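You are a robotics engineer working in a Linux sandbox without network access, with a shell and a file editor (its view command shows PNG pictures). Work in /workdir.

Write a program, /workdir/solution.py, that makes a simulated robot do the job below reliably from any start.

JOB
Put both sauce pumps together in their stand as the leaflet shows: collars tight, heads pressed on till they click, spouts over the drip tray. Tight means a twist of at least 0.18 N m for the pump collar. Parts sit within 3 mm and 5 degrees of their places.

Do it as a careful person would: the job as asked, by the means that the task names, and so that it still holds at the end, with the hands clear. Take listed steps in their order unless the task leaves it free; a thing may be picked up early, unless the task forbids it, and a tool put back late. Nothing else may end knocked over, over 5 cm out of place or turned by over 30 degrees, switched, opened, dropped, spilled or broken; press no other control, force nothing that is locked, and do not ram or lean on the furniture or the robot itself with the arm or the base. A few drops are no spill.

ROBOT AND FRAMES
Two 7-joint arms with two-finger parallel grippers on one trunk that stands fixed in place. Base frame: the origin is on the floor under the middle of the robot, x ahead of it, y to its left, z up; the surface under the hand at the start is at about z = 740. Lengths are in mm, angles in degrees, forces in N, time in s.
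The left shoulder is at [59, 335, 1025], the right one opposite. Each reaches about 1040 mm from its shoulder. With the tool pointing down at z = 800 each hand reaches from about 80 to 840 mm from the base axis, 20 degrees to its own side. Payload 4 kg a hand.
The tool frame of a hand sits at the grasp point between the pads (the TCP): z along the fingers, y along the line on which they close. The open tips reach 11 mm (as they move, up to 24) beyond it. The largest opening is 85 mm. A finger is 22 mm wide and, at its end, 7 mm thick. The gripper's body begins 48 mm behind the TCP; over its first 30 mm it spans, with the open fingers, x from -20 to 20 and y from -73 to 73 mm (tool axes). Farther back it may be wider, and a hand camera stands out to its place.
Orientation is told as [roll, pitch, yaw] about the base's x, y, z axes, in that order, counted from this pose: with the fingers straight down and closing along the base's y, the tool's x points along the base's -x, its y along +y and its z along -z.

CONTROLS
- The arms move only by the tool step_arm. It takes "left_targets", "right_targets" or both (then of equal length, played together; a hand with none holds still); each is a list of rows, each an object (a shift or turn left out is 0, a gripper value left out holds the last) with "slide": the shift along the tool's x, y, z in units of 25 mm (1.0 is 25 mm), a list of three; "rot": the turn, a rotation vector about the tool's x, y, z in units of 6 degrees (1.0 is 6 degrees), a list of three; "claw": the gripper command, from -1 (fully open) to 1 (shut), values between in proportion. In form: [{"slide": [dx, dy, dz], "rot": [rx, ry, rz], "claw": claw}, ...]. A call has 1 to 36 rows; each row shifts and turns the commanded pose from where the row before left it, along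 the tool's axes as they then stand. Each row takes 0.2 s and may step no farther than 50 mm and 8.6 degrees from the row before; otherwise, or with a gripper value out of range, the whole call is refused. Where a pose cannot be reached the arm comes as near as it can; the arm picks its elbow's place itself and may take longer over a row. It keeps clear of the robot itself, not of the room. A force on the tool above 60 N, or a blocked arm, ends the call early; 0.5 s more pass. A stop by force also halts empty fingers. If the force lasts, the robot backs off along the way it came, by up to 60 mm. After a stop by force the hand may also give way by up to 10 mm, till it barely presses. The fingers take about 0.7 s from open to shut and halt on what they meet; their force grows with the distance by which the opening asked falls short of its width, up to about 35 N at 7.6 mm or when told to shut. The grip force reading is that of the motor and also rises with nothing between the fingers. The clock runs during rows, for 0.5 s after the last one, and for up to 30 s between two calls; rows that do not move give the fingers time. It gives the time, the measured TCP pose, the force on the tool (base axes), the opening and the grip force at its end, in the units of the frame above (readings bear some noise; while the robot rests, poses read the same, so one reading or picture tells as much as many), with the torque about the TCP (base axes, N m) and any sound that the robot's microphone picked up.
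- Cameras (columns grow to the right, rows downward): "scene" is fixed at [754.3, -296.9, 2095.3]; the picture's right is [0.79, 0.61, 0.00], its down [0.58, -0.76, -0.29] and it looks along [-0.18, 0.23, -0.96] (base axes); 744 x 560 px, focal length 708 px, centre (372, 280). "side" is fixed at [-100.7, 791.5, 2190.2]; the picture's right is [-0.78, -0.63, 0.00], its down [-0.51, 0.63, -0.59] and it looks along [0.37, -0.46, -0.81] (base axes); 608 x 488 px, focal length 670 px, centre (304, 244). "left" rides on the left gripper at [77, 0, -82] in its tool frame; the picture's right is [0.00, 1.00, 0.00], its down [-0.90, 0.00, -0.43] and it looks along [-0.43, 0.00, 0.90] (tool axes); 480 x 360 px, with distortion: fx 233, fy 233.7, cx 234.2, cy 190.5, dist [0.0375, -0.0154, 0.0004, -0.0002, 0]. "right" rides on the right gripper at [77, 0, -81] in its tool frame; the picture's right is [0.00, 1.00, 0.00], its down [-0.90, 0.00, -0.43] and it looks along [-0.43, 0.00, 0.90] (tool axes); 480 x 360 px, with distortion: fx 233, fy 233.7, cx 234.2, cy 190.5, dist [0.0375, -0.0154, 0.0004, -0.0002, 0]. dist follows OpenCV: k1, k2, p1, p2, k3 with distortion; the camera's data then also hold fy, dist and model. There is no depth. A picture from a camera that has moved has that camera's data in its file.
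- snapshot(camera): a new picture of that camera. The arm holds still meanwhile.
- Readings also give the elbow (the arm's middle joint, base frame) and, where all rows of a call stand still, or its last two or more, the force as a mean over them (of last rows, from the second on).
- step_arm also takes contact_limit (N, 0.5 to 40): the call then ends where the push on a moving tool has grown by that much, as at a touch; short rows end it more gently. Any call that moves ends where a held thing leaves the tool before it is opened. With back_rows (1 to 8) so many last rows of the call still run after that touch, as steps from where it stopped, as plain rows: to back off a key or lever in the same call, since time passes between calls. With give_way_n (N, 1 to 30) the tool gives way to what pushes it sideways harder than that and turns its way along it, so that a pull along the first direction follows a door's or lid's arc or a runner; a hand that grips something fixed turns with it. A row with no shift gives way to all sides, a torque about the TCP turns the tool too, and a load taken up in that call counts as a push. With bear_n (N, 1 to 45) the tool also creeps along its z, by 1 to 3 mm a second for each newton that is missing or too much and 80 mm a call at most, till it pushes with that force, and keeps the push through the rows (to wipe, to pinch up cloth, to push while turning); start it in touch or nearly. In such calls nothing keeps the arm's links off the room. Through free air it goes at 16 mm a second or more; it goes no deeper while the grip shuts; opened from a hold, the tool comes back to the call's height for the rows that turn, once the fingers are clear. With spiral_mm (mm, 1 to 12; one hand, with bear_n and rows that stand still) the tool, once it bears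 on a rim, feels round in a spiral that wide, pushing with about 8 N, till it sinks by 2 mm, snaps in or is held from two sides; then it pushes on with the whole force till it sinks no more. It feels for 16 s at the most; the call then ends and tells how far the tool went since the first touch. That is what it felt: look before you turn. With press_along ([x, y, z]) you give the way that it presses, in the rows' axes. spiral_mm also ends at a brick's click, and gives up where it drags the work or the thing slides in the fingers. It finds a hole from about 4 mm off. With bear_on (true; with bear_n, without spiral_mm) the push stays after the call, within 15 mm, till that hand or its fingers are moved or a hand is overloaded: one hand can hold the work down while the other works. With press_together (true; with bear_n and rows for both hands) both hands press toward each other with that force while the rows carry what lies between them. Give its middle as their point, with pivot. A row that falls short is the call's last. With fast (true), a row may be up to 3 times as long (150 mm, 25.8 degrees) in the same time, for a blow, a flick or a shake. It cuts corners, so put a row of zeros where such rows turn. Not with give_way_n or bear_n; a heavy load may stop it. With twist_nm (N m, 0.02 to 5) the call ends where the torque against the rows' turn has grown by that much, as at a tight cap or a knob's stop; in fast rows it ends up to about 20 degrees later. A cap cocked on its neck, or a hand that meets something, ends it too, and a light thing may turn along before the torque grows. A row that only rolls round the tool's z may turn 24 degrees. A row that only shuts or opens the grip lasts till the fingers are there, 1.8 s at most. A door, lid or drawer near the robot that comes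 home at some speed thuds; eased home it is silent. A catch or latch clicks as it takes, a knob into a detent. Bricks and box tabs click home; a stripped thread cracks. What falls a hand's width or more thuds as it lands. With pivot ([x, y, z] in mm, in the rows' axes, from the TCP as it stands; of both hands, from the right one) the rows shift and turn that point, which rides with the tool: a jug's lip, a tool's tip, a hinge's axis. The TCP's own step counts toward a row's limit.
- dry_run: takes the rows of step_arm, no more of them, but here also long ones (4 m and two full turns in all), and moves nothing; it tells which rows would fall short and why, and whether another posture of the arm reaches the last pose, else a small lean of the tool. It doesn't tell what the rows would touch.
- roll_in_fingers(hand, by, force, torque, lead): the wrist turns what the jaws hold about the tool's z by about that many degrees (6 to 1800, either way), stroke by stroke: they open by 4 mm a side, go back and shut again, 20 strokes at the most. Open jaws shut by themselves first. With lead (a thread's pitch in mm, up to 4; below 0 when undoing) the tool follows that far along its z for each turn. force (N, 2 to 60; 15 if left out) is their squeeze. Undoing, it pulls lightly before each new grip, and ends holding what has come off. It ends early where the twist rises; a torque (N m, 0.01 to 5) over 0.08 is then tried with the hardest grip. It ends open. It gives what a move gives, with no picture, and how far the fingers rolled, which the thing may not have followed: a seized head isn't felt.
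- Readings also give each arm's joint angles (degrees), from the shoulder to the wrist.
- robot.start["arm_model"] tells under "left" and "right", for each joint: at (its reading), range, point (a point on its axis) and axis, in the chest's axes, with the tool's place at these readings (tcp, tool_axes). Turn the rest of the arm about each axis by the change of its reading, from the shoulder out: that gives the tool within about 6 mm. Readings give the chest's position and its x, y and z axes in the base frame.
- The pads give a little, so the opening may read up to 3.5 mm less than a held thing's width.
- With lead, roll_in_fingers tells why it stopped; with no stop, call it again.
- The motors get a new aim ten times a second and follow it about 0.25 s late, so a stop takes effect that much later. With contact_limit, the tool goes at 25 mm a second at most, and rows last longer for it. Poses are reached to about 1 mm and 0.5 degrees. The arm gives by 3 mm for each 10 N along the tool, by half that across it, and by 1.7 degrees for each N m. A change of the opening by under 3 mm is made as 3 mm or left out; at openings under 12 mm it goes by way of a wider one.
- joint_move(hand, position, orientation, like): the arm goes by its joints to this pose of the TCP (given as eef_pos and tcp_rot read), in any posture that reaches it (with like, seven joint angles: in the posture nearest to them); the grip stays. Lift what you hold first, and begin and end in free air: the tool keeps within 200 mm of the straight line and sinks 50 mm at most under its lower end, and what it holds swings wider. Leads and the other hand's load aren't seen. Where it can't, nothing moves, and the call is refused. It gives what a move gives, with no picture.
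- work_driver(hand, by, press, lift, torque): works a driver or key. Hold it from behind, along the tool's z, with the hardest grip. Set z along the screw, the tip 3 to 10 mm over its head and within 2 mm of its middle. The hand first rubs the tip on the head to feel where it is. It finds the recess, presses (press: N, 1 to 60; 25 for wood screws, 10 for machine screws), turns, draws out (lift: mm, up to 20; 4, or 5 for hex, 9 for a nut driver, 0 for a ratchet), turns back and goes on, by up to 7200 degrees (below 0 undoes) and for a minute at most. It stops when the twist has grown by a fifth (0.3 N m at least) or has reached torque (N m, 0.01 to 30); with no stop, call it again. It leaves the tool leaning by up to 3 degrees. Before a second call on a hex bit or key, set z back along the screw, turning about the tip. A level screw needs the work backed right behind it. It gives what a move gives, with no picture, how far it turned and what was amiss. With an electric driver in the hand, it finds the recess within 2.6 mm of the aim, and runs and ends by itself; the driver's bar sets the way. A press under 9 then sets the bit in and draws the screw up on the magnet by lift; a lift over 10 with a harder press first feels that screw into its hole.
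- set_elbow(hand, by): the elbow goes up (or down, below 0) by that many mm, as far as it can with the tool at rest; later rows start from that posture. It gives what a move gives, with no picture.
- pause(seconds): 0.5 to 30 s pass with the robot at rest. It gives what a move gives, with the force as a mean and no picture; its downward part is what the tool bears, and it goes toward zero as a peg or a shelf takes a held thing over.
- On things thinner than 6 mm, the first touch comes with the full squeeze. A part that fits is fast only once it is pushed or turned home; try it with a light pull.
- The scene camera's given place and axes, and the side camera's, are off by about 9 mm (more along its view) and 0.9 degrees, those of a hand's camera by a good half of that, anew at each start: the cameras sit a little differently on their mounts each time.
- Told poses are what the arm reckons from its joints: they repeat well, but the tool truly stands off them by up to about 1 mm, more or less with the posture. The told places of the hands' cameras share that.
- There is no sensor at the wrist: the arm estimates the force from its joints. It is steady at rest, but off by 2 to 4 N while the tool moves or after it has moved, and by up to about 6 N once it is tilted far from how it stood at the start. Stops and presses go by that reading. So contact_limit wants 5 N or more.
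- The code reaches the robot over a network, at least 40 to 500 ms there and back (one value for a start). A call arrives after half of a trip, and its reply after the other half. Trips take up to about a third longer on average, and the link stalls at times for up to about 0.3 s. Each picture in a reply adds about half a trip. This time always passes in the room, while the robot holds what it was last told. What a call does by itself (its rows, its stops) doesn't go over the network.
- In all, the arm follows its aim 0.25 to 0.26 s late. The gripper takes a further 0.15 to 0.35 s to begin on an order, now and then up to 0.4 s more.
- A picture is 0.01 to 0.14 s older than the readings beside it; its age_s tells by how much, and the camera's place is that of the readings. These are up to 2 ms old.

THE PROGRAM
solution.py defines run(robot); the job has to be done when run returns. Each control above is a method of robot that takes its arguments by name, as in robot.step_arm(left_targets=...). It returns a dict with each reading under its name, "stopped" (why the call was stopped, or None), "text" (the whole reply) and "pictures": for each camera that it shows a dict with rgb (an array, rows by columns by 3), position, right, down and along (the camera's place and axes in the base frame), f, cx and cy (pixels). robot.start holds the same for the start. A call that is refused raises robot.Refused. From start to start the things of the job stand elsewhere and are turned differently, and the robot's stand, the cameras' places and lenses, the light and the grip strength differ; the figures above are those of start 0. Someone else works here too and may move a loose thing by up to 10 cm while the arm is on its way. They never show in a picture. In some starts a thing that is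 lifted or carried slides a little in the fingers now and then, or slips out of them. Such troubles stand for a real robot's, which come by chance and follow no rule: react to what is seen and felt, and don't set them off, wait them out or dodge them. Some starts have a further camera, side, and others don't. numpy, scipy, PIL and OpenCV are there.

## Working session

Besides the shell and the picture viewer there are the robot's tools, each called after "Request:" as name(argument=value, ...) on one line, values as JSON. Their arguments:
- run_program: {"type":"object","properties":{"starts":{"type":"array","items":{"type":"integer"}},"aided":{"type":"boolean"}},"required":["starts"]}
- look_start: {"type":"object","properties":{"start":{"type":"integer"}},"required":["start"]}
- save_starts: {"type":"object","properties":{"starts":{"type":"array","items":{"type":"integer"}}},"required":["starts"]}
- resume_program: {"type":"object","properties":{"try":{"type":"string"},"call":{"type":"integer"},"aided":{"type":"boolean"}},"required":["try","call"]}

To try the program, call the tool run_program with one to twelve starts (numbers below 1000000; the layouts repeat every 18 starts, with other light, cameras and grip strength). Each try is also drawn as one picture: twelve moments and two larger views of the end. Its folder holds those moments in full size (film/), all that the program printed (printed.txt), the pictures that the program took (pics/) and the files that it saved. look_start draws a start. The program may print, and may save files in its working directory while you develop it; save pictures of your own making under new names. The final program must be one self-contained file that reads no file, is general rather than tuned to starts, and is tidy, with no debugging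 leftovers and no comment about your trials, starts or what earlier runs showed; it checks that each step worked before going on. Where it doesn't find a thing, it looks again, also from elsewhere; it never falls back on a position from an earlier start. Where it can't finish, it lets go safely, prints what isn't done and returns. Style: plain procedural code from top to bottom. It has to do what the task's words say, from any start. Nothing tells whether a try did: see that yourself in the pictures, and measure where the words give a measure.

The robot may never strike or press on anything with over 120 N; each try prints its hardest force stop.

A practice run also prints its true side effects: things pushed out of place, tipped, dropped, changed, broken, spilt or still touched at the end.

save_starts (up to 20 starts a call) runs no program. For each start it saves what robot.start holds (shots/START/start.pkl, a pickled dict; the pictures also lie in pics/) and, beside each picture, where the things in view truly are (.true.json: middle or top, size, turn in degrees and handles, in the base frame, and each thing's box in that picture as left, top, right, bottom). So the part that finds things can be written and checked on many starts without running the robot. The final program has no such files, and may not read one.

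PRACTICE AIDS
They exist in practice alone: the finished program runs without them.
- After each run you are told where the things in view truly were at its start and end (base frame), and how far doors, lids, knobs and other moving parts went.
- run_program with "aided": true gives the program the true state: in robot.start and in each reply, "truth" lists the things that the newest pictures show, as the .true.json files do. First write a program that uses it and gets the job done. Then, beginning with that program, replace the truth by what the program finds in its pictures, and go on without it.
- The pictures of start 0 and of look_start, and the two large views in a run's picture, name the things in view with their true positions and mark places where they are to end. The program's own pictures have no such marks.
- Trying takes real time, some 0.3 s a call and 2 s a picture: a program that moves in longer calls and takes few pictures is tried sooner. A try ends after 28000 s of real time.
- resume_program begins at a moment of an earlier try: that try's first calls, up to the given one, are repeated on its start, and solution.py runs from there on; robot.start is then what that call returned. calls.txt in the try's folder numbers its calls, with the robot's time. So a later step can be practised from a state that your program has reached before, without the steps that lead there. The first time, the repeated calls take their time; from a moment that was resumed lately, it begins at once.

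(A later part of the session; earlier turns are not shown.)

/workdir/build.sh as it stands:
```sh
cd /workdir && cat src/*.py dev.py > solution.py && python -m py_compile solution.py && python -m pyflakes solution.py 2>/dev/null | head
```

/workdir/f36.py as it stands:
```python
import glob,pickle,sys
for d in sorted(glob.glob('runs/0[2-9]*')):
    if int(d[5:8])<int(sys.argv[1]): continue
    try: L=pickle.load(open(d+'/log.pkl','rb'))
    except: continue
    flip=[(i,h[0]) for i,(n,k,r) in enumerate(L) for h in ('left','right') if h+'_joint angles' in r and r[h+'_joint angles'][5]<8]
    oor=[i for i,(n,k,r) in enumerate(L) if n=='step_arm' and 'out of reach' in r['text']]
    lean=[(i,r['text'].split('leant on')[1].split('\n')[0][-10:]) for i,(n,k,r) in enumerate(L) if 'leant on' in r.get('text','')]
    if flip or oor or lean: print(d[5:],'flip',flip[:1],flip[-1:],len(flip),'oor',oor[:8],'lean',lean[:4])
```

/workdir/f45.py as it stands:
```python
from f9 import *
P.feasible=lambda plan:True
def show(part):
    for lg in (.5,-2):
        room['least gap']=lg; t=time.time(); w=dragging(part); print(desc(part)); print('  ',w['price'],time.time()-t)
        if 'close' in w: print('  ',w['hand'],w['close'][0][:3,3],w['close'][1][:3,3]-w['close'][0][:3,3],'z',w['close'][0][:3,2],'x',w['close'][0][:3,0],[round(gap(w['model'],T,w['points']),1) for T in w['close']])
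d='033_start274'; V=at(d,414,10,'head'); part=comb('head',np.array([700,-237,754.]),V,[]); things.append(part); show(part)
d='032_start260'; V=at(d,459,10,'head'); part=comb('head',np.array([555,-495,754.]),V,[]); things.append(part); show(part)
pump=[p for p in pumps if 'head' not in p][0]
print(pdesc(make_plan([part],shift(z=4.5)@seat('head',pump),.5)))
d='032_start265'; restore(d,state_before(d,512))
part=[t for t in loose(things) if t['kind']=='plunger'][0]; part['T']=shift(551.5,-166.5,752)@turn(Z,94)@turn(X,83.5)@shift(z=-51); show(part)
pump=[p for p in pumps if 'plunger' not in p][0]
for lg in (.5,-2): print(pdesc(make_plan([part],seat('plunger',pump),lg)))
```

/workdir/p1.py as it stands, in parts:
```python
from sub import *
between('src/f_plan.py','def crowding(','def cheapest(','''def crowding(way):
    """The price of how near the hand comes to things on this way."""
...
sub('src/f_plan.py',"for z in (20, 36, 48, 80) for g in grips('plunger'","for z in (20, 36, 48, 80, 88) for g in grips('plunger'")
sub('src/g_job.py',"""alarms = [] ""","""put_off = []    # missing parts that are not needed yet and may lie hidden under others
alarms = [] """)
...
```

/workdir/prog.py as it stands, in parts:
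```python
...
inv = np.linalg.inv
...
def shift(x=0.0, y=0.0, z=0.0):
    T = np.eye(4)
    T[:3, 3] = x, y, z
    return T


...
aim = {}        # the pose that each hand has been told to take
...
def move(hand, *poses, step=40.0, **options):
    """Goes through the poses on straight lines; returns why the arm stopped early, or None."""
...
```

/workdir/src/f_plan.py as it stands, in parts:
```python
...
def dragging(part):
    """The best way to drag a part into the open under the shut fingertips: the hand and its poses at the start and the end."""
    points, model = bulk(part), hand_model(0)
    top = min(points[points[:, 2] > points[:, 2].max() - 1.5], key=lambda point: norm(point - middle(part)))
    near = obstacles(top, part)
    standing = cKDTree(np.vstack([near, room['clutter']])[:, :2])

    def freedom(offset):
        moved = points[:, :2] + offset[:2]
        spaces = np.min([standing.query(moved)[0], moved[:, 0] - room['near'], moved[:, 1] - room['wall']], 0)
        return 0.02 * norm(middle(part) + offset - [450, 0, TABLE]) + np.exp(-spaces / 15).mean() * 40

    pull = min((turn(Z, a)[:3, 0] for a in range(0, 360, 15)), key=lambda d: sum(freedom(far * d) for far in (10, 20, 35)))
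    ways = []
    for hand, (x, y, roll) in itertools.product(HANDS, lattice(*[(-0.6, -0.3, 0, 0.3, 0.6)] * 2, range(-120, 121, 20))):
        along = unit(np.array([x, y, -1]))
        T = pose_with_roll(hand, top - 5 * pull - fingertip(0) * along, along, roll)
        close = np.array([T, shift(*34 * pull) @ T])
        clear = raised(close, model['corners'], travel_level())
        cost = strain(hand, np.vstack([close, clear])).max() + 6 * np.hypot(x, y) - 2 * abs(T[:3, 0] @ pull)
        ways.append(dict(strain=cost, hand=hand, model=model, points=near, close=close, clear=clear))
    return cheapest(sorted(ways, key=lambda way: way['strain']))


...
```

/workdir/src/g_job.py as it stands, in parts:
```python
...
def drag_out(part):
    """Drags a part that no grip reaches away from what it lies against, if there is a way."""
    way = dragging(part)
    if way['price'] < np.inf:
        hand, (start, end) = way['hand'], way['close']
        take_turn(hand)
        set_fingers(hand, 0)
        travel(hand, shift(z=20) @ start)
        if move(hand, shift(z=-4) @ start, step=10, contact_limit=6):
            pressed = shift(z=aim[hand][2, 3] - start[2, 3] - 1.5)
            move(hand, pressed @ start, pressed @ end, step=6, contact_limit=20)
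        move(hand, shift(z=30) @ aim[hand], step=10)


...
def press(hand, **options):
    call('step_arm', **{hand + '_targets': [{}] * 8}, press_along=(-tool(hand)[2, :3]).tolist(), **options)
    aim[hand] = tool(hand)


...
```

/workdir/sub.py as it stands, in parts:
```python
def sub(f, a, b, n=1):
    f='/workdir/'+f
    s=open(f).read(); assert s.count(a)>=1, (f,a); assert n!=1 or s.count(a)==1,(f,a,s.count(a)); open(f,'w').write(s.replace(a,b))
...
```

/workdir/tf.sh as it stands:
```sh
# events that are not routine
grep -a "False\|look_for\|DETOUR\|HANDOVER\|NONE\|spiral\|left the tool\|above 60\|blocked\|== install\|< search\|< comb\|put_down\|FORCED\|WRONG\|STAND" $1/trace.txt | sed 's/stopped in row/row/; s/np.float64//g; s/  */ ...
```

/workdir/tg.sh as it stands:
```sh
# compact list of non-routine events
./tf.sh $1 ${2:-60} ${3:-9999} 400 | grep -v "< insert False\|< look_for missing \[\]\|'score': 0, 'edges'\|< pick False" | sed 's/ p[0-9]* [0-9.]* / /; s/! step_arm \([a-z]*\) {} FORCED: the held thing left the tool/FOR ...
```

```bash
cd /workdir && ls runs/035_start274; grep -v snapshot runs/035_start274/calls.txt | tail -32 | cut -c1-220
```

```text
calls.txt
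film
film.png
pics
printed.txt
solution.py
403 832.7 s step_arm
405 835.2 s step_arm
407 840.7 s step_arm
408 844.1 s step_arm
409 847.6 s step_arm
411 852.3 s step_arm
413 857.0 s step_arm
415 859.2 s step_arm
418 862.0 s step_arm
419 863.9 s step_arm
420 865.1 s step_arm
422 866.8 s step_arm
424 868.2 s step_arm
426 869.7 s step_arm
429 872.5 s step_arm
430 874.5 s step_arm
431 875.8 s step_arm
433 877.4 s step_arm
435 879.1 s step_arm
437 880.3 s step_arm
440 883.4 s step_arm
441 885.4 s step_arm
442 886.6 s step_arm
444 888.2 s step_arm
446 889.7 s step_arm
448 890.9 s step_arm
451 894.0 s step_arm
452 896.1 s step_arm
453 897.3 s step_arm
455 898.7 s step_arm
457 900.2 s step_arm
459 901.6 s step_arm
```

```bash
cd /workdir && python - <<'E'
from sub import *
sub('src/g_job.py','''            pressed = shift(z=aim[hand][2, 3] - start[2, 3] - 1.5)
            move(hand, pressed @ start, pressed @ end, step=6, contact_limit=20)
''','''            press(hand, bear_n=8)
            move(hand, end @ inv(start) @ aim[hand], step=3, bear_n=8, press_along=(-start[2, :3]).tolist())
''')
sub('src/f_plan.py','*[(-0.6, -0.3, 0, 0.3, 0.6)] * 2','*[(-0.5, -0.3, -0.15, 0, 0.15, 0.3, 0.5)] * 2')
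E
./build.sh; python f45.py
```

```text
head [ 718.36 -237.01  751.91] yaw 59 tilt 79.5 sc 0.69
   2.6840853488539285 0.7360541820526123
   right [ 687.47 -241.85  796.21] [ -8.8  -32.84   0.  ] z [ 0.    0.29 -0.96] x [ 0.02 -0.96 -0.29] [np.float64(5.0), 25]
head [ 718.36 -237.01  751.91] yaw 59 tilt 79.5 sc 0.69
   2.6840853488539285 0.6869652271270752
   right [ 687.47 -241.85  796.21] [ -8.8  -32.84   0.  ] z [ 0.    0.29 -0.96] x [ 0.02 -0.96 -0.29] [np.float64(5.0), 25]
head [ 570.6  -505.85  752.81] yaw 32 tilt 76.6 sc 0.89
   0.7990089866646739 0.5737099647521973
   right [ 542.87 -487.35  797.11] [ 0. 34.  0.] z [ 0.   -0.29 -0.96] x [-0.04  0.96 -0.29] [np.float64(13.8), 25]
head [ 570.6  -505.85  752.81] yaw 32 tilt 76.6 sc 0.89
   0.7990089866646739 0.5606794357299805
   right [ 542.87 -487.35  797.11] [ 0. 34.  0.] z [ 0.   -0.29 -0.96] x [-0.04  0.96 -0.29] [np.float64(13.8), 25]
right price 21.8 tilt 90 w 26 ['handover', 'head']
plunger [ 551.5 -166.5  752. ] yaw 94 tilt 83.5 sc 0.55
   -0.20829084860892308 0.8219163417816162
   right [ 565.21 -172.92  790.72] [-24.04  24.04   0.  ] z [ 0.    0.15 -0.99] x [ 0.24 -0.96 -0.14] [np.float64(16.0), np.float64(13.1)]
plunger [ 551.5 -166.5  752. ] yaw 94 tilt 83.5 sc 0.55
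   -0.20829084860892308 0.8572568893432617
   right [ 565.21 -172.92  790.72] [-24.04  24.04   0.  ] z [ 0.    0.15 -0.99] x [ 0.24 -0.96 -0.14] [np.float64(16.0), np.float64(13.1)]
NONE
right price 23.0 tilt 75 w 12 ['detour', 'clearing', 'plunger']
```

Request:
resume_program(try="033_start274", call=414, aided=true)

```text
start 274: the program ran to its end; ended at 1243 s after 198 calls; force stops 0; side effects: none; picture: runs/036_start274/film.png
truly, at the start (base frame, mm): pump stand middle [375.0, 2.0, 762.0], turned 164.0 degrees; strawberry jar middle [546.0, 329.0, 789.0], turned -54.0 degrees; jar lid middle [416.0, 402.0, 752.0], turned -124.0 degrees; pump barrel middle [408.0, 212.0, 796.0], turned -152.0 degrees; valve ball middle [519.0, 165.0, 757.0], turned -161.0 degrees; pump plunger middle [352.0, 219.0, 801.0], turned 161.0 degrees; chocolate jar middle [513.0, -385.0, 784.0], turned -180.0 degrees; jar lid middle [555.0, -195.0, 762.0], turned -90.0 degrees; pump barrel middle [431.0, -367.0, 786.0], turned -76.0 degrees; valve ball middle [421.0, -309.0, 757.0], turned 31.0 degrees; pump plunger middle [499.0, -254.0, 801.0], turned 169.0 degrees; drip tray middle [328.0, -220.0, 759.0], turned 20.0 degrees; pump collar middle [592.0, 189.0, 763.0], turned -90.0 degrees; pump head middle [279.0, 201.0, 760.0], turned -31.0 degrees; pump collar middle [367.0, -329.0, 763.0], turned -99.0 degrees; pump head middle [586.0, -420.0, 753.0], turned -2.0 degrees
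truly, at the end (base frame, mm): pump stand middle [375.0, 2.0, 762.0], turned 164.0 degrees; strawberry jar middle [411.0, -47.0, 787.0], turned 163.0 degrees; jar lid middle [319.0, -21.0, 832.0], turned 163.0 degrees; chocolate jar middle [319.0, -21.0, 787.0], turned 163.0 degrees; jar lid middle [411.0, -47.0, 832.0], turned 163.0 degrees; pump plunger middle [318.0, -22.0, 842.0], turned -164.0 degrees; drip tray middle [388.0, 55.0, 757.0], turned -16.0 degrees; pump collar middle [411.0, -47.0, 846.0], turned -122.0 degrees; pump head middle [420.0, -12.0, 895.0], turned 166.0 degrees; pump collar middle [319.0, -21.0, 846.0], turned -71.0 degrees; pump head middle [328.0, 12.0, 895.0], turned 164.0 degrees; pump parts board middle [440.0, -245.0, 759.0], turned -90.0 degrees; pump parts board middle [440.0, 245.0, 759.0], turned -90.0 degrees
Both pumps are put together.
 hea:301 tra:68 | real 206 cpu 51 calls 199
```

Request:
resume_program(try="032_start265", call=516, aided=true)

```text
start 265: the program ran to its end; ended at 1604 s after 255 calls; force stops 0; side effects: none; picture: runs/037_start265/film.png
truly, at the start (base frame, mm): pump stand middle [511.0, -38.0, 762.0], turned -180.0 degrees; strawberry jar middle [436.0, 213.0, 789.0], turned 86.0 degrees; jar lid middle [503.0, 333.0, 758.0], turned 150.0 degrees; pump barrel middle [348.0, 238.0, 796.0], turned -91.0 degrees; valve ball middle [635.0, 86.0, 747.0], turned 62.0 degrees; pump plunger middle [544.0, 222.0, 801.0], turned -94.0 degrees; chocolate jar middle [651.0, -414.0, 785.0], turned -99.0 degrees; jar lid middle [594.0, -235.0, 762.0], turned -90.0 degrees; pump barrel middle [520.0, -328.0, 796.0], turned -128.0 degrees; valve ball middle [665.0,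 -326.0, 747.0], turned -82.0 degrees; pump plunger middle [484.0, -252.0, 801.0], turned 96.0 degrees; drip tray middle [377.0, -348.0, 759.0], turned 33.0 degrees; pump collar middle [438.0, 78.0, 760.0], turned 175.0 degrees; pump head middle [320.0, 160.0, 760.0], turned -51.0 degrees; pump collar middle [419.0, -220.0, 763.0], turned -90.0 degrees; pump head middle [536.0, -430.0, 753.0], turned 93.0 degrees
truly, at the end (base frame, mm): pump stand middle [511.0, -38.0, 762.0], turned -180.0 degrees; strawberry jar middle [560.0, -75.0, 787.0], turned 0.0 degrees; jar lid middle [561.0, -76.0, 832.0], turned -180.0 degrees; pump barrel middle [464.0, -76.0, 806.0], turned 86.0 degrees; valve ball middle [464.0, -76.0, 770.0], turned -88.0 degrees; pump plunger middle [561.0, -77.0, 842.0], turned -132.0 degrees; chocolate jar middle [464.0, -75.0, 787.0], turned 179.0 degrees; jar lid middle [464.0, -76.0, 832.0], turned 178.0 degrees; pump barrel middle [561.0, -76.0, 806.0], turned -97.0 degrees; valve ball middle [561.0, -76.0, 770.0], turned -60.0 degrees; pump plunger middle [463.0, -76.0, 842.0], turned 75.0 degrees; drip tray middle [510.0, 16.0, 757.0], turned 0.0 degrees; pump collar middle [464.0, -76.0, 846.0], turned 173.0 degrees; pump head middle [463.0, -40.0, 895.0], turned -179.0 degrees; pump collar middle [561.0, -76.0, 846.0], turned -86.0 degrees; pump head middle [561.0, -41.0, 895.0], turned 180.0 degrees
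Both pumps are put together.
 plu:187 col:111 col:105 hea:61 hea:51 tra:62 | real 390 cpu 51 calls 256
```

```bash
cd /workdir && ./tg.sh runs/036_start274 | cut -c1-150; echo; ./tg.sh runs/037_start265 | cut -c1-150; python f36.py 36
```

```text
 375 == install head
 379 refit False head [ 584 -418 753] yaw -2 tilt 0 sc 0.14 | err [-134 -180 0] tyaw 65 ttilt 79 
 396 search head [ 718 -237 753] yaw 64 tilt 80 sc 0.65 | err [-0 0 0] tyaw 65 ttilt 79
 404 comb head [ 718 -237 752] yaw 56 tilt 79 sc 0.71 | err [-0 0 -0] tyaw 65 ttilt 79 edges 653 at [ 700 -237 755]
 404 make_plan NONE 
 422 search head [ 718 -237. 753] yaw 65 tilt 80 sc 0.64 | err [-0 1. 0] tyaw 65 ttilt 79
 430 comb head [ 718 -236 753] yaw 56 tilt 79 sc 0.69 | err [-0 1 0] tyaw 65 ttilt 79 edges 660 at [ 700 -237 754]
 430 make_plan NONE 
 455 search head [ 713 -275 753] yaw -100 tilt 180 sc 0.85 | err [0 0 2] tyaw -100 ttilt 174
 464 comb head [ 712 -275 753] yaw -100 tilt 172 sc 0.89 | err [-0 0 2] tyaw -100 ttilt 174 edges 729 at [ 696 -272 751. ]
 465 make_plan right price 1 tilt 165 w 23 HANDOVER at [ 695 -272 753] 
 497 put_down None
 523 == install tray
 525 make_plan right price 17 tilt 15 w 41 DETOUR at [ 326 -219 760] 
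 539 put_down None
 562 ! step_arm right spiral

 432 == install plunger
 432 make_plan NONE
 449 search plunger [ 551. -171 753] yaw 95 tilt 81 sc 0.59 | err [-1. -4 1] tyaw 93 ttilt 84
 459 comb plunger [ 551 -171 755. ] yaw 95 tilt 81 sc 0.52 | err [-0 -4 3. ] tyaw 93 ttilt 84 edges 512 at [ 552 -171 753]
 460 make_plan right price 13 tilt 75 w 12 CLEARING DETOUR plunger at [ 552 -171 755]
 474 put_down None
 492 search plunger [341 2 753] yaw 149 tilt 82 sc 0.53 | err [ 1 -1 1] tyaw 145 ttilt 84
 501 comb plunger [339 4. 752] yaw 147 tilt 82 sc 0.59 | err [-0 -0. 0] tyaw 145 ttilt 84 edges 655 at [341 3. 753]
 580 == install head
 599 ! step_arm right spiral
 610 == install head
 630 ! step_arm left spiral
 641 == install tray
 643 make_plan right price 17 tilt 15 w 41 DETOUR at [ 377 -348. 760] 
 657 put_down None
```

```bash
cd /workdir && rm -f resume.json && echo '{"jar":0.2,"lid":0.35,"barrel":0.3,"ball":0.0,"plunger":0.15,"collar":0.1,"head":0.5,"tray":0.2}' > force.json && ./build.sh && cp -r src /tmp/src_038
```

```text
(no output)
```

Request:
run_program(starts=[276,277,278,279,280,281,282,283,284], aided=true)

```text
start 276: the program ran to its end; ended at 1366 s after 683 calls; force stops 0; side effects: none; picture: runs/038_start276/film.png
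truly, at the start (base frame, mm): pump stand middle [511.0, -12.0, 762.0], turned -95.0 degrees; strawberry jar middle [540.0, 271.0, 789.0], turned -167.0 degrees; jar lid middle [556.0, 160.0, 762.0], turned -150.0 degrees; pump barrel middle [297.0, 215.0, 796.0], turned -27.0 degrees; valve ball middle [443.0, 352.0, 747.0], turned 96.0 degrees; pump plunger middle [347.0, 315.0, 801.0], turned 98.0 degrees; chocolate jar middle [556.0, -289.0, 789.0], turned -93.0 degrees; jar lid middle [468.0, -397.0, 752.0], turned -76.0 degrees; pump barrel middle [486.0, -322.0, 796.0], turned -177.0 degrees; valve ball middle [511.0, -215.0, 757.0], turned 8.0 degrees; pump plunger middle [489.0, -262.0, 801.0], turned 15.0 degrees; drip tray middle [313.0, -217.0, 759.0], turned 71.0 degrees; pump collar middle [348.0, 129.0, 760.0], turned 100.0 degrees; pump head middle [401.0, 273.0, 763.0], turned -14.0 degrees; pump collar middle [407.0, -257.0, 763.0], turned -162.0 degrees; pump head middle [604.0, -413.0, 753.0], turned 21.0 degrees
truly, at the end (base frame, mm): pump stand middle [511.0, -12.0, 762.0], turned -95.0 degrees; strawberry jar middle [552.0, 32.0, 787.0], turned -96.0 degrees; jar lid middle [553.0, 31.0, 832.0], turned 83.0 degrees; pump barrel middle [544.0, -63.0, 806.0], turned -34.0 degrees; valve ball middle [544.0, -63.0, 770.0], turned 177.0 degrees; pump plunger middle [544.0, -63.0, 842.0], turned 62.0 degrees; chocolate jar middle [544.0, -64.0, 787.0], turned -96.0 degrees; jar lid middle [544.0, -64.0, 832.0], turned -97.0 degrees; pump barrel middle [553.0, 31.0, 806.0], turned -143.0 degrees; valve ball middle [553.0, 31.0, 770.0], turned 8.0 degrees; pump plunger middle [553.0, 32.0, 842.0], turned 38.0 degrees; drip tray middle [457.0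, -7.0, 757.0], turned -95.0 degrees; pump collar middle [553.0, 31.0, 846.0], turned 142.0 degrees; pump head middle [517.0, 36.0, 895.0], turned -96.0 degrees; pump collar middle [544.0, -64.0, 846.0], turned -156.0 degrees; pump head middle [508.0, -60.0, 895.0], turned -95.0 degrees
Both pumps are put together.
 str:51 cho:27 lid:105 lid:27 bar:25 bar:28 bal:95 bal:35 plu:28 plu:28 col:101 col:183 hea:133 hea:185 tra:166 | real 838 cpu 129 calls 679

start 277: the program ran to its end; ended at 753 s after 323 calls; force stops 0; side effects: none; picture: runs/038_start277/film.png
truly, at the start (base frame, mm): pump stand middle [462.0, -23.0, 762.0], turned -93.0 degrees; strawberry jar middle [574.0, 311.0, 789.0], turned -96.0 degrees; jar lid middle [569.0, 146.0, 762.0], turned 70.0 degrees; pump barrel middle [470.0, 276.0, 796.0], turned 163.0 degrees; valve ball middle [433.0, 387.0, 747.0], turned -127.0 degrees; pump plunger middle [288.0, 284.0, 801.0], turned 144.0 degrees; chocolate jar middle [555.0, -300.0, 789.0], turned -90.0 degrees; jar lid middle [568.0, -206.0, 762.0], turned 116.0 degrees; pump barrel middle [458.0, -283.0, 796.0], turned 160.0 degrees; valve ball middle [588.0, -361.0, 747.0], turned 73.0 degrees; pump plunger middle [428.0, -364.0, 791.0], turned -172.0 degrees; drip tray middle [286.0, -277.0, 759.0], turned -111.0 degrees; pump collar middle [413.0, 134.0, 760.0], turned 21.0 degrees; pump head middle [356.0, 271.0, 763.0], turned -1.0 degrees; pump collar middle [380.0, -180.0, 763.0], turned -90.0 degrees; pump head middle [380.0, -276.0, 763.0], turned 0.0 degrees
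truly, at the end (base frame, mm): pump stand middle [462.0, -23.0, 762.0], turned -93.0 degrees; strawberry jar middle [502.0, 24.0, 787.0], turned -93.0 degrees; jar lid middle [495.0, -25.0, 778.0], turned 87.0 degrees; pump barrel middle [470.0, 276.0, 796.0], turned 163.0 degrees; valve ball middle [433.0, 387.0, 747.0], turned -127.0 degrees; pump plunger middle [288.0, 284.0, 801.0], turned 144.0 degrees; chocolate jar middle [497.0, -72.0, 787.0], turned -93.0 degrees; jar lid middle [502.0, 24.0, 832.0], turned -93.0 degrees; pump barrel middle [458.0, -283.0, 796.0], turned 160.0 degrees; valve ball middle [588.0, -361.0, 747.0], turned 73.0 degrees; pump plunger middle [428.0, -364.0, 791.0], turned -172.0 degrees; drip tray middle [286.0, -277.0, 759.0], turned -111.0 degrees; pump collar middle [413.0, 134.0, 760.0], turned 21.0 degrees; pump head middle [356.0, 271.0, 763.0], turned -1.0 degrees; pump collar middle [380.0, -180.0, 763.0], turned -90.0 degrees; pump head middle [380.0, -276.0, 763.0], turned 0.0 degrees
Stopped: a lid is nowhere to be seen. Not in place: lid of the chocolate pump, barrel of the strawberry pump, barrel of the chocolate pump, ball of the strawberry pump, ball of the chocolate pump, plunger of the strawberry pump, plunger of the chocolate pump, collar of the strawberry pump, collar of the chocolate pump, head of the strawberry pump, head of the chocolate pump, drip tray.
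 str:52 cho:32 lid:34 | real 464 cpu 94 calls 323

start 278: the program ran to its end; ended at 1857 s after 908 calls; force stops 0; side effects: pump jar1 was dropped, not set down; pump jar0 was dropped, not set down; pump drip was dropped, not set down; picture: runs/038_start278/film.png
truly, at the start (base frame, mm): pump stand middle [472.0, -53.0, 762.0], turned -143.0 degrees; strawberry jar middle [555.0, 250.0, 789.0], turned -90.0 degrees; jar lid middle [555.0, 145.0, 762.0], turned -90.0 degrees; pump barrel middle [311.0, 178.0, 796.0], turned -7.0 degrees; valve ball middle [451.0, 338.0, 747.0], turned -82.0 degrees; pump plunger middle [481.0, 240.0, 801.0], turned -156.0 degrees; chocolate jar middle [592.0, -343.0, 789.0], turned 38.0 degrees; jar lid middle [555.0, -245.0, 762.0], turned -90.0 degrees; pump barrel middle [461.0, -416.0, 786.0], turned -24.0 degrees; valve ball middle [401.0, -291.0, 757.0], turned 180.0 degrees; pump plunger middle [421.0, -361.0, 801.0], turned 72.0 degrees; drip tray middle [301.0, -348.0, 759.0], turned 26.0 degrees; pump collar middle [417.0, 113.0, 763.0], turned 141.0 degrees; pump head middle [394.0, 227.0, 763.0], turned -61.0 degrees; pump collar middle [380.0, -230.0, 763.0], turned -90.0 degrees; pump head middle [577.0, -441.0, 753.0], turned 118.0 degrees
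truly, at the end (base frame, mm): pump stand middle [472.0, -53.0, 762.0], turned -143.0 degrees; strawberry jar middle [533.0, -54.0, 787.0], turned 36.0 degrees; jar lid middle [456.0, -112.0, 832.0], turned -145.0 degrees; pump barrel middle [455.0, -113.0, 806.0], turned 136.0 degrees; valve ball middle [455.0, -113.0, 770.0], turned -145.0 degrees; pump plunger middle [533.0, -54.0, 842.0], turned -180.0 degrees; chocolate jar middle [456.0, -112.0, 787.0], turned 36.0 degrees; jar lid middle [533.0, -54.0, 832.0], turned -145.0 degrees; pump barrel middle [533.0, -55.0, 806.0], turned 28.0 degrees; valve ball middle [533.0, -55.0, 770.0], turned -12.0 degrees; pump plunger middle [456.0, -113.0, 842.0], turned 116.0 degrees; drip tray middle [439.0, -11.0, 757.0], turned 37.0 degrees; pump collar middle [533.0, -54.0, 846.0], turned 102.0 degrees; pump head middle [434.0, -84.0, 895.0], turned -143.0 degrees; pump collar middle [456.0, -112.0, 846.0], turned -158.0 degrees; pump head middle [511.0, -25.0, 895.0], turned -143.0 degrees
 178 p60   396.7   WRONG WAY UP, now strawberry jar [ 659.7 -140.1  779. ] yaw 120 tilt 180.0 sc 0.56 | err [ 0.7 -0.1 -0. ] tyaw -61.0 ttilt 180
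Both pumps are put together.
 str:347 cho:101 lid:29 lid:221 bar:102 bar:268 bal:39 bal:34 plu:24 plu:100 col:109 col:107 hea:46 hea:42 tra:138 | real 1113 cpu 199 calls 904

start 279: the program ran to its end; ended at 1603 s after 647 calls; force stops 0; side effects: none; picture: runs/038_start279/film.png
truly, at the start (base frame, mm): pump stand middle [545.0, -57.0, 762.0], turned -91.0 degrees; strawberry jar middle [683.0, 178.0, 784.0], turned 175.0 degrees; jar lid middle [594.0, 336.0, 754.0], turned -114.0 degrees; pump barrel middle [347.0, 230.0, 796.0], turned -150.0 degrees; valve ball middle [513.0, 91.0, 757.0], turned -69.0 degrees; pump plunger middle [586.0, 259.0, 801.0], turned 21.0 degrees; chocolate jar middle [576.0, -342.0, 789.0], turned 24.0 degrees; jar lid middle [598.0, -232.0, 762.0], turned -46.0 degrees; pump barrel middle [643.0, -430.0, 786.0], turned -109.0 degrees; valve ball middle [510.0, -207.0, 757.0], turned 71.0 degrees; pump plunger middle [450.0, -414.0, 791.0], turned -58.0 degrees; drip tray middle [332.0, -207.0, 759.0], turned -62.0 degrees; pump collar middle [507.0, 318.0, 759.0], turned -176.0 degrees; pump head middle [436.0, 291.0, 760.0], turned -169.0 degrees; pump collar middle [430.0, -230.0, 763.0], turned -90.0 degrees; pump head middle [430.0, -326.0, 763.0], turned 0.0 degrees
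truly, at the end (base frame, mm): pump stand middle [545.0, -57.0, 762.0], turned -91.0 degrees; strawberry jar middle [584.0, -11.0, 787.0], turned 89.0 degrees; jar lid middle [583.0, -105.0, 832.0], turned 87.0 degrees; pump barrel middle [582.0, -105.0, 806.0], turned -1.0 degrees; valve ball middle [584.0, -11.0, 770.0], turned 165.0 degrees; pump plunger middle [584.0, -11.0, 842.0], turned -1.0 degrees; chocolate jar middle [582.0, -105.0, 787.0], turned 88.0 degrees; jar lid middle [584.0, -11.0, 832.0], turned 89.0 degrees; pump barrel middle [584.0, -11.0, 806.0], turned -64.0 degrees; valve ball middle [582.0, -105.0, 770.0], turned -136.0 degrees; pump plunger middle [583.0, -105.0, 842.0], turned -18.0 degrees; drip tray middle [492.0, -56.0, 757.0], turned 89.0 degrees; pump collar middle [584.0, -11.0, 846.0], turned 56.0 degrees; pump head middle [548.0, -10.0, 895.0], turned -91.0 degrees; pump collar middle [583.0, -105.0, 846.0], turned 153.0 degrees; pump head middle [547.0, -104.0, 895.0], turned -90.0 degrees
Both pumps are put together.
 str:58 cho:128 lid:33 lid:133 bar:33 bar:149 bal:60 bal:38 plu:33 plu:34 col:127 col:126 hea:277 hea:152 tra:43 | real 965 cpu 165 calls 645

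start 280: the program ran to its end; ended at 1114 s after 569 calls; force stops 0; side effects: none; picture: runs/038_start280/film.png
truly, at the start (base frame, mm): pump stand middle [493.0, -4.0, 762.0], turned 180.0 degrees; strawberry jar middle [636.0, 297.0, 785.0], turned -176.0 degrees; jar lid middle [522.0, 148.0, 762.0], turned 141.0 degrees; pump barrel middle [544.0, 305.0, 796.0], turned 16.0 degrees; valve ball middle [394.0, 166.0, 757.0], turned 21.0 degrees; pump plunger middle [283.0, 232.0, 801.0], turned 123.0 degrees; chocolate jar middle [605.0, -319.0, 789.0], turned -58.0 degrees; jar lid middle [532.0, -215.0, 762.0], turned -99.0 degrees; pump barrel middle [613.0, -199.0, 796.0], turned 36.0 degrees; valve ball middle [456.0, -202.0, 757.0], turned -166.0 degrees; pump plunger middle [531.0, -393.0, 791.0], turned 107.0 degrees; drip tray middle [266.0, -313.0, 756.0], turned 108.0 degrees; pump collar middle [342.0, 168.0, 763.0], turned 169.0 degrees; pump head middle [309.0, 298.0, 760.0], turned -106.0 degrees; pump collar middle [510.0, -300.0, 763.0], turned -150.0 degrees; pump head middle [408.0, -307.0, 760.0], turned 5.0 degrees
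truly, at the end (base frame, mm): pump stand middle [493.0, -4.0, 762.0], turned 180.0 degrees; strawberry jar middle [541.0, -41.0, 787.0], turned -1.0 degrees; jar lid middle [542.0, -40.0, 832.0], turned 179.0 degrees; pump barrel middle [542.0, -40.0, 806.0], turned -29.0 degrees; valve ball middle [394.0, 166.0, 757.0], turned 21.0 degrees; pump plunger middle [283.0, 232.0, 801.0], turned 123.0 degrees; chocolate jar middle [445.0, -40.0, 787.0], turned 0.0 degrees; jar lid middle [444.0, -40.0, 832.0], turned 180.0 degrees; pump barrel middle [445.0, -40.0, 806.0], turned 17.0 degrees; valve ball middle [456.0, -202.0, 757.0], turned -166.0 degrees; pump plunger middle [531.0, -393.0, 791.0], turned 107.0 degrees; drip tray middle [266.0, -313.0, 756.0], turned 108.0 degrees; pump collar middle [342.0, 168.0, 763.0], turned 169.0 degrees; pump head middle [309.0, 298.0, 760.0], turned -106.0 degrees; pump collar middle [510.0, -300.0, 763.0], turned -150.0 degrees; pump head middle [408.0, -307.0, 760.0], turned 5.0 degrees
Stopped: a barrel is nowhere to be seen. Not in place: barrel of the chocolate pump, ball of the strawberry pump, ball of the chocolate pump, plunger of the strawberry pump, plunger of the chocolate pump, collar of the strawberry pump, collar of the chocolate pump, head of the strawberry pump, head of the chocolate pump, drip tray.
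 str:155 cho:28 lid:27 lid:105 bar:103 | real 667 cpu 149 calls 566

start 281: the program ran to its end; ended at 1463 s after 727 calls; force stops 0; side effects: none; picture: runs/038_start281/film.png
truly, at the start (base frame, mm): pump stand middle [412.0, 2.0, 762.0], turned -33.0 degrees; strawberry jar middle [545.0, 267.0, 789.0], turned 85.0 degrees; jar lid middle [586.0, 186.0, 762.0], turned 86.0 degrees; pump barrel middle [301.0, 218.0, 796.0], turned 143.0 degrees; valve ball middle [354.0, 195.0, 757.0], turned -138.0 degrees; pump plunger middle [381.0, 303.0, 801.0], turned -89.0 degrees; chocolate jar middle [555.0, -300.0, 789.0], turned -90.0 degrees; jar lid middle [530.0, -201.0, 762.0], turned 20.0 degrees; pump barrel middle [455.0, -310.0, 796.0], turned -90.0 degrees; valve ball middle [475.0, -271.0, 757.0], turned -107.0 degrees; pump plunger middle [456.0, -385.0, 791.0], turned 102.0 degrees; drip tray middle [284.0, -307.0, 759.0], turned -118.0 degrees; pump collar middle [457.0, 401.0, 753.0], turned -170.0 degrees; pump head middle [282.0, 296.0, 760.0], turned -90.0 degrees; pump collar middle [395.0, -212.0, 763.0], turned 127.0 degrees; pump head middle [601.0, -412.0, 753.0], turned -38.0 degrees
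truly, at the end (base frame, mm): pump stand middle [412.0, 2.0, 762.0], turned -33.0 degrees; strawberry jar middle [392.0, 58.0, 787.0], turned 147.0 degrees; jar lid middle [392.0, 58.0, 832.0], turned 146.0 degrees; pump barrel middle [392.0, 59.0, 806.0], turned 138.0 degrees; valve ball middle [392.0, 59.0, 770.0], turned -124.0 degrees; pump plunger middle [393.0, 59.0, 842.0], turned -124.0 degrees; chocolate jar middle [473.0, 7.0, 787.0], turned -34.0 degrees; jar lid middle [473.0, 6.0, 832.0], turned -34.0 degrees; pump barrel middle [472.0, 6.0, 806.0], turned -50.0 degrees; valve ball middle [472.0, 6.0, 770.0], turned 52.0 degrees; pump plunger middle [472.0, 6.0, 842.0], turned 131.0 degrees; drip tray middle [383.0, -43.0, 757.0], turned -33.0 degrees; pump collar middle [392.0, 58.0, 846.0], turned 132.0 degrees; pump head middle [453.0, -24.0, 895.0], turned -33.0 degrees; pump collar middle [473.0, 6.0, 846.0], turned 140.0 degrees; pump head middle [373.0, 28.0, 895.0], turned -32.0 degrees
 173 p59   377.7   WRONG WAY UP, now strawberry jar [620.3 -20.4 779. ] yaw 40 tilt 180.0 sc 0.57
Both pumps are put together.
 str:336 cho:29 lid:24 lid:109 bar:30 bar:29 bal:44 bal:32 plu:102 plu:28 col:101 col:173 hea:139 hea:101 tra:35 | real 864 cpu 134 calls 723

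start 282: the program ran to its end; ended at 1498 s after 681 calls; force stops 0; side effects: none; picture: runs/038_start282/film.png
truly, at the start (base frame, mm): pump stand middle [359.0, 2.0, 762.0], turned -121.0 degrees; strawberry jar middle [524.0, 286.0, 789.0], turned 176.0 degrees; jar lid middle [558.0, 369.0, 758.0], turned 90.0 degrees; pump barrel middle [368.0, 215.0, 796.0], turned -179.0 degrees; valve ball middle [559.0, 81.0, 747.0], turned 15.0 degrees; pump plunger middle [443.0, 218.0, 801.0], turned 43.0 degrees; chocolate jar middle [541.0, -321.0, 789.0], turned -64.0 degrees; jar lid middle [568.0, -187.0, 762.0], turned 56.0 degrees; pump barrel middle [416.0, -390.0, 786.0], turned 87.0 degrees; valve ball middle [424.0, -340.0, 757.0], turned -148.0 degrees; pump plunger middle [465.0, -216.0, 801.0], turned 5.0 degrees; drip tray middle [310.0, -245.0, 759.0], turned -90.0 degrees; pump collar middle [512.0, 200.0, 763.0], turned 159.0 degrees; pump head middle [308.0, 286.0, 763.0], turned 15.0 degrees; pump collar middle [380.0, -180.0, 763.0], turned -90.0 degrees; pump head middle [380.0, -276.0, 763.0], turned 0.0 degrees
truly, at the end (base frame, mm): pump stand middle [359.0, 2.0, 762.0], turned -121.0 degrees; strawberry jar middle [416.0, 24.0, 787.0], turned -122.0 degrees; jar lid middle [366.0, -59.0, 832.0], turned -124.0 degrees; pump barrel middle [366.0, -59.0, 806.0], turned 146.0 degrees; valve ball middle [366.0, -59.0, 770.0], turned 96.0 degrees; pump plunger middle [367.0, -59.0, 842.0], turned 14.0 degrees; chocolate jar middle [366.0, -58.0, 787.0], turned -122.0 degrees; jar lid middle [417.0, 24.0, 832.0], turned 58.0 degrees; pump barrel middle [417.0, 24.0, 806.0], turned 144.0 degrees; valve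 ball middle [417.0, 24.0, 770.0], turned -109.0 degrees; pump plunger middle [417.0, 24.0, 842.0], turned 32.0 degrees; drip tray middle [310.0, -245.0, 759.0], turned -90.0 degrees; pump collar middle [417.0, 24.0, 846.0], turned 114.0 degrees; pump head middle [416.0, -36.0, 770.0], turned -60.0 degrees; pump collar middle [366.0, -59.0, 846.0], turned -164.0 degrees; pump head middle [386.0, 42.0, 895.0], turned -120.0 degrees
Stopped: there is no way to bring the head to its place. Not in place: head of the chocolate pump, drip tray.
 str:50 cho:28 lid:24 lid:150 bar:30 bar:26 bal:38 bal:37 plu:27 plu:27 col:97 col:201 hea:122 | real 963 cpu 246 calls 678

start 283: the program ran to its end; ended at 1002 s after 512 calls; force stops 0; side effects: none; picture: runs/038_start283/film.png
truly, at the start (base frame, mm): pump stand middle [511.0, -38.0, 762.0], turned -180.0 degrees; strawberry jar middle [436.0, 213.0, 789.0], turned 86.0 degrees; jar lid middle [503.0, 333.0, 758.0], turned 150.0 degrees; pump barrel middle [348.0, 238.0, 796.0], turned -91.0 degrees; valve ball middle [635.0, 86.0, 747.0], turned 62.0 degrees; pump plunger middle [544.0, 222.0, 801.0], turned -94.0 degrees; chocolate jar middle [651.0, -414.0, 785.0], turned -99.0 degrees; jar lid middle [594.0, -235.0, 762.0], turned -90.0 degrees; pump barrel middle [520.0, -328.0, 796.0], turned -128.0 degrees; valve ball middle [665.0, -326.0, 747.0], turned -82.0 degrees; pump plunger middle [484.0, -252.0, 801.0], turned 96.0 degrees; drip tray middle [377.0, -348.0, 759.0], turned 33.0 degrees; pump collar middle [438.0, 78.0, 760.0], turned 175.0 degrees; pump head middle [320.0, 160.0, 760.0], turned -51.0 degrees; pump collar middle [419.0, -220.0, 763.0], turned -90.0 degrees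; pump head middle [536.0, -430.0, 753.0], turned 93.0 degrees
truly, at the end (base frame, mm): pump stand middle [511.0, -38.0, 762.0], turned -180.0 degrees; strawberry jar middle [560.0, -75.0, 787.0], turned -1.0 degrees; jar lid middle [560.0, -75.0, 832.0], turned 178.0 degrees; pump barrel middle [463.0, -76.0, 806.0], turned -120.0 degrees; valve ball middle [463.0, -76.0, 770.0], turned 96.0 degrees; pump plunger middle [463.0, -76.0, 842.0], turned -127.0 degrees; chocolate jar middle [463.0, -75.0, 787.0], turned 179.0 degrees; jar lid middle [464.0, -76.0, 832.0], turned 178.0 degrees; pump barrel middle [560.0, -74.0, 806.0], turned -100.0 degrees; valve ball middle [560.0, -74.0, 770.0], turned -53.0 degrees; pump plunger middle [560.0, -74.0, 842.0], turned 117.0 degrees; drip tray middle [510.0, 17.0, 757.0], turned 0.0 degrees; pump collar middle [464.0, -76.0, 846.0], turned 101.0 degrees; pump head middle [464.0, -40.0, 895.0], turned 179.0 degrees; pump collar middle [560.0, -75.0, 846.0], turned -89.0 degrees; pump head middle [560.0, -38.0, 895.0], turned -179.0 degrees
Both pumps are put together.
 str:50 cho:31 lid:26 lid:30 bar:24 bar:92 bal:35 bal:32 plu:27 plu:27 col:101 col:106 hea:39 hea:181 tra:59 | real 672 cpu 107 calls 511

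start 284: the program ran to its end; ended at 1052 s after 502 calls; force stops 0; side effects: none; picture: runs/038_start284/film.png
truly, at the start (base frame, mm): pump stand middle [622.0, -3.0, 762.0], turned 105.0 degrees; strawberry jar middle [687.0, 322.0, 789.0], turned -150.0 degrees; jar lid middle [516.0, 166.0, 762.0], turned 5.0 degrees; pump barrel middle [555.0, 310.0, 796.0], turned -90.0 degrees; valve ball middle [579.0, 382.0, 747.0], turned 21.0 degrees; pump plunger middle [533.0, 253.0, 801.0], turned -166.0 degrees; chocolate jar middle [685.0, -382.0, 779.0], turned -92.0 degrees; jar lid middle [630.0, -282.0, 762.0], turned -170.0 degrees; pump barrel middle [752.0, -310.0, 753.0], turned 94.0 degrees; valve ball middle [519.0, -334.0, 757.0], turned 100.0 degrees; pump plunger middle [538.0, -234.0, 801.0], turned -125.0 degrees; drip tray middle [385.0, -198.0, 759.0], turned -100.0 degrees; pump collar middle [430.0, 347.0, 763.0], turned -9.0 degrees; pump head middle [395.0, 236.0, 763.0], turned 145.0 degrees; pump collar middle [480.0, -180.0, 763.0], turned -90.0 degrees; pump head middle [532.0, -394.0, 753.0], turned 99.0 degrees
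truly, at the end (base frame, mm): pump stand middle [622.0, -3.0, 762.0], turned 105.0 degrees; strawberry jar middle [599.0, -59.0, 787.0], turned -76.0 degrees; jar lid middle [575.0, 33.0, 832.0], turned -75.0 degrees; pump barrel middle [598.0, -59.0, 806.0], turned -75.0 degrees; valve ball middle [576.0, 33.0, 770.0], turned 32.0 degrees; pump plunger middle [575.0, 33.0, 842.0], turned 179.0 degrees; chocolate jar middle [575.0, 33.0, 787.0], turned -75.0 degrees; jar lid middle [599.0, -59.0, 832.0], turned -77.0 degrees; pump barrel middle [576.0, 33.0, 806.0], turned -177.0 degrees; valve ball middle [598.0, -59.0, 770.0], turned -53.0 degrees; pump plunger middle [599.0, -59.0, 842.0], turned -104.0 degrees; drip tray middle [673.0, 12.0, 757.0], turned -75.0 degrees; pump collar middle [575.0, 33.0, 846.0], turned -55.0 degrees; pump head middle [610.0, 43.0, 895.0], turned 106.0 degrees; pump collar middle [599.0, -59.0, 846.0], turned -105.0 degrees; pump head middle [633.0, -50.0, 895.0], turned 105.0 degrees
Both pumps are put together.
 str:60 cho:31 lid:25 lid:30 bar:28 bar:81 bal:98 bal:33 plu:29 plu:29 col:188 col:113 hea:42 hea:69 tra:36 | real 695 cpu 84 calls 502
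```

```bash
cd /workdir && for s in 277 280 282; do echo == $s; ./tg.sh runs/038_start$s 64 | grep -v "^ 6[0-9] search" | tail -42 | cut -c1-140; done; python f36.py 38; grep -c FORCED runs/038*/trace.txt
```

```text
== 277
 122 == install lid
 133 FORCED left [] [498, -31, 907]
 135 put_down None
 151 search lid [244 274 753] yaw 165 tilt 174 sc 0.17 | err [-257 250 -78] tyaw -93 ttilt 0
 168 search lid [ 454 -308 762. ] yaw 180 tilt 0 sc 0.23 | err [ -40 -283 -16. ] tyaw 87 ttilt 77
 211 search lid [ 454 -303. 762. ] yaw 139 tilt 0 sc 0.25 | err [ -40 -278. -16. ] tyaw 87 ttilt 77 
 228 search lid [490 308. 764] yaw -0 tilt 169 sc 0.21 | err [-11 284. -67] tyaw -93 ttilt 0
 273 search lid [ 429 -294 774] yaw -107 tilt 18 sc 0.10 | err [ -65 -269 -3] tyaw 87 ttilt 77
 293 search lid [ 455 -312 762. ] yaw 153 tilt 0 sc 0.15 | err [ -39 -287 -16. ] tyaw 87 ttilt 77
 321 look_for missing ['lid']
== 280
 72 FORCED left [] [511, -11, 944]
 74 put_down None
 90 search strawberry jar [358 83. 767. ] yaw -77 tilt 90 sc 1.02 | err [-0 0. 0. ] tyaw -43 ttilt 90
 98 comb strawberry jar [358 83. 767. ] yaw -122 tilt 90 sc 0.99 | err [-0 -0. 0. ] tyaw -43 ttilt 90 edges 609 at [358. 88 7
 99 make_plan left price 11 tilt 60 w 74 DETOUR at [359. 77 767. ] 
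 115 put_down None
 172 == install lid
 183 FORCED right [] [494, -160, 907]
 185 put_down None
 203 search lid [ 508 -174 764] yaw 63 tilt 2 sc 0.94 | err [0 0 0] tyaw -117 ttilt 3 
 213 comb lid [ 508 -174 765] yaw -117 tilt 2 sc 0.89 | err [0 0 1] tyaw -117 ttilt 3 edges 1016 at [ 508 -174 759. ]
 232 == install barrel
 242 FORCED right [] [506, -60, 978]
 244 put_down None
 262 search barrel [ 620 -180 760] yaw -129 tilt 83 sc 0.99 | err [ 0 0 -0] tyaw -132 ttilt 85
 272 comb barrel [ 620 -180 760] yaw -129 tilt 83 sc 0.89 | err [ 0 0 -0] tyaw -132 ttilt 85 edges 636 at [ 614 -176. 761]
 291 == install barrel
 302 FORCED right [] [587, -163, 920]
 304 put_down None
 322 search barrel [ 599 -174 762] yaw -121 tilt 85 sc 0.97 | err [-0 0 0] tyaw -131 ttilt 87
 332 comb barrel [ 600. -174 762] yaw -121 tilt 84 sc 0.90 | err [-0. 0 0] tyaw -131 ttilt 87 edges 630 at [ 593 -170 762]
 360 in_place False
 360 make_plan NONE
 378 search barrel [398 -43 759] yaw 180 tilt 88 sc 0.47 | err [-46 -3 -46] tyaw 17 ttilt 0
 388 comb barrel [409. -50 782] yaw -4 tilt 118 sc 0.28 | err [-36. -10 -23] tyaw 17 ttilt 0 edges 354 at [398 -35 759]
 404 search barrel [705 302 753] yaw -142 tilt 87 sc 0.26 | err [163 342 -52] tyaw -29 ttilt 0
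 449 search barrel [485 -76 794] yaw -0 tilt 0 sc 0.31 | err [ 40 -36 -11] tyaw 17 ttilt 0
 475 search barrel [ 270 -249 786] yaw -0 tilt 0 sc 0.25 | err [-174 -209 -19] tyaw 17 ttilt 0
 520 search barrel [580 5 796. ] yaw 1 tilt 13 sc 0.28 | err [ 38 45 -10. ] tyaw -29 ttilt 0
 537 search barrel [685 331 786] yaw -0 tilt 0 sc 0.28 | err [143 371 -19] tyaw -29 ttilt 0 
 564 look_for missing ['barrel']
== 282
 118 == install lid
 125 refit False lid [558 367 757] yaw -90 tilt 14 sc 0.17 | err [-29 -63 5] tyaw 92 ttilt 0 
 141 search lid [594 443 752. ] yaw 92 tilt 0 sc 0.89 | err [-0 -0 0. ] tyaw 92 ttilt 0 
 151 FORCED left [] [590, 433, 908]
 153 put_down None
 169 search lid [608 435 752. ] yaw 88 tilt 0 sc 0.90 | err [-0 -0 -0. ] tyaw 88 ttilt 0 
 177 comb lid [608 435 752. ] yaw 88 tilt 0 sc 0.96 | err [-0 -0 -0. ] tyaw 88 ttilt 0 edges 1041 at [608 435 746]
 343 == install collar
 355 FORCED right [] [339, -87, 940]
 357 put_down None
 374 search collar [ 223 -140 761] yaw -165 tilt 89 sc 0.94 | err [-1 -0 0] tyaw 15 ttilt 90
 382 comb collar [ 224 -140 761] yaw -165 tilt 90 sc 0.91 | err [-0 -0 0] tyaw 15 ttilt 90 edges 365 at [ 223 -140 761]
 414 == install head
 425 FORCED right [] [382, -165, 950]
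 427 put_down None
 445 search head [ 371 -202 763] yaw -24 tilt 0 sc 0.97 | err [-0 -0 0] tyaw -24 ttilt 0
 453 comb head [ 371 -202 763] yaw -24 tilt 0 sc 1.11 | err [-0 -0 0] tyaw -24 ttilt 0 edges 511 at [ 378 -186 765]
 483 == install head
 494 FORCED left [] [403, -50, 961]
 497 put_down None
 513 search head [404 -37 756] yaw 90 tilt 96 sc 0.54 | err [-8 -7 1] tyaw -124 ttilt 77
 523 comb head [412 -31 754] yaw -126 tilt 76 sc 0.86 | err [-0 -1 -0] tyaw -124 ttilt 77 edges 573 at [421 -43 756]
 523 make_plan NONE 
 540 search head [405 -39. 756] yaw 77 tilt 105 sc 0.61 | err [-7 -9. 1] tyaw -124 ttilt 77
 550 comb head [412 -31 754] yaw -124 tilt 76 sc 0.87 | err [-0 -1 -0] tyaw -124 ttilt 77 edges 571 at [421 -46 757]
 550 make_plan NONE 
 573 search head [407 -36. 754] yaw -65 tilt 88 sc 0.50 | err [-7 -6. -0] tyaw -125 ttilt 77
 583 comb head [414 -30 754] yaw -125 tilt 76 sc 0.82 | err [-0 -0 -0] tyaw -125 ttilt 77 edges 567 at [421 -46 755]
 583 make_plan NONE 
 606 search head [415 -30 747] yaw -165 tilt 76 sc 0.53 | err [ 1 1 -7] tyaw -124 ttilt 77
 616 comb head [413 -32 754] yaw -125 tilt 76 sc 0.83 | err [-0 -0 -0] tyaw -124 ttilt 77 edges 557 at [430 -39 750]
 616 make_plan NONE 
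 639 search head [416 -37 763] yaw -109 tilt 10 sc 0.49 | err [ 0 -1 -6] tyaw -60 ttilt 77
 649 comb head [416. -37 769] yaw -60 tilt 76 sc 0.80 | err [ 0. -1 -0] tyaw -60 ttilt 77 edges 590 at [433 -43. 767]
 649 make_plan NONE 
 666 search head [414 -33 759] yaw -97 tilt 76 sc 0.63 | err [ -1 2 -10] tyaw -60 ttilt 77
 676 comb head [416 -37 770. ] yaw -61 tilt 76 sc 0.80 | err [ 0 -1 0. ] tyaw -60 ttilt 77 edges 587 at [430. -41 757]
 676 make_plan NONE 
runs/038_start276/trace.txt:5
runs/038_start277/trace.txt:1
runs/038_start278/trace.txt:5
runs/038_start279/trace.txt:3
runs/038_start280/trace.txt:4
runs/038_start281/trace.txt:5
runs/038_start282/trace.txt:4
runs/038_start283/trace.txt:2
runs/038_start284/trace.txt:1
```

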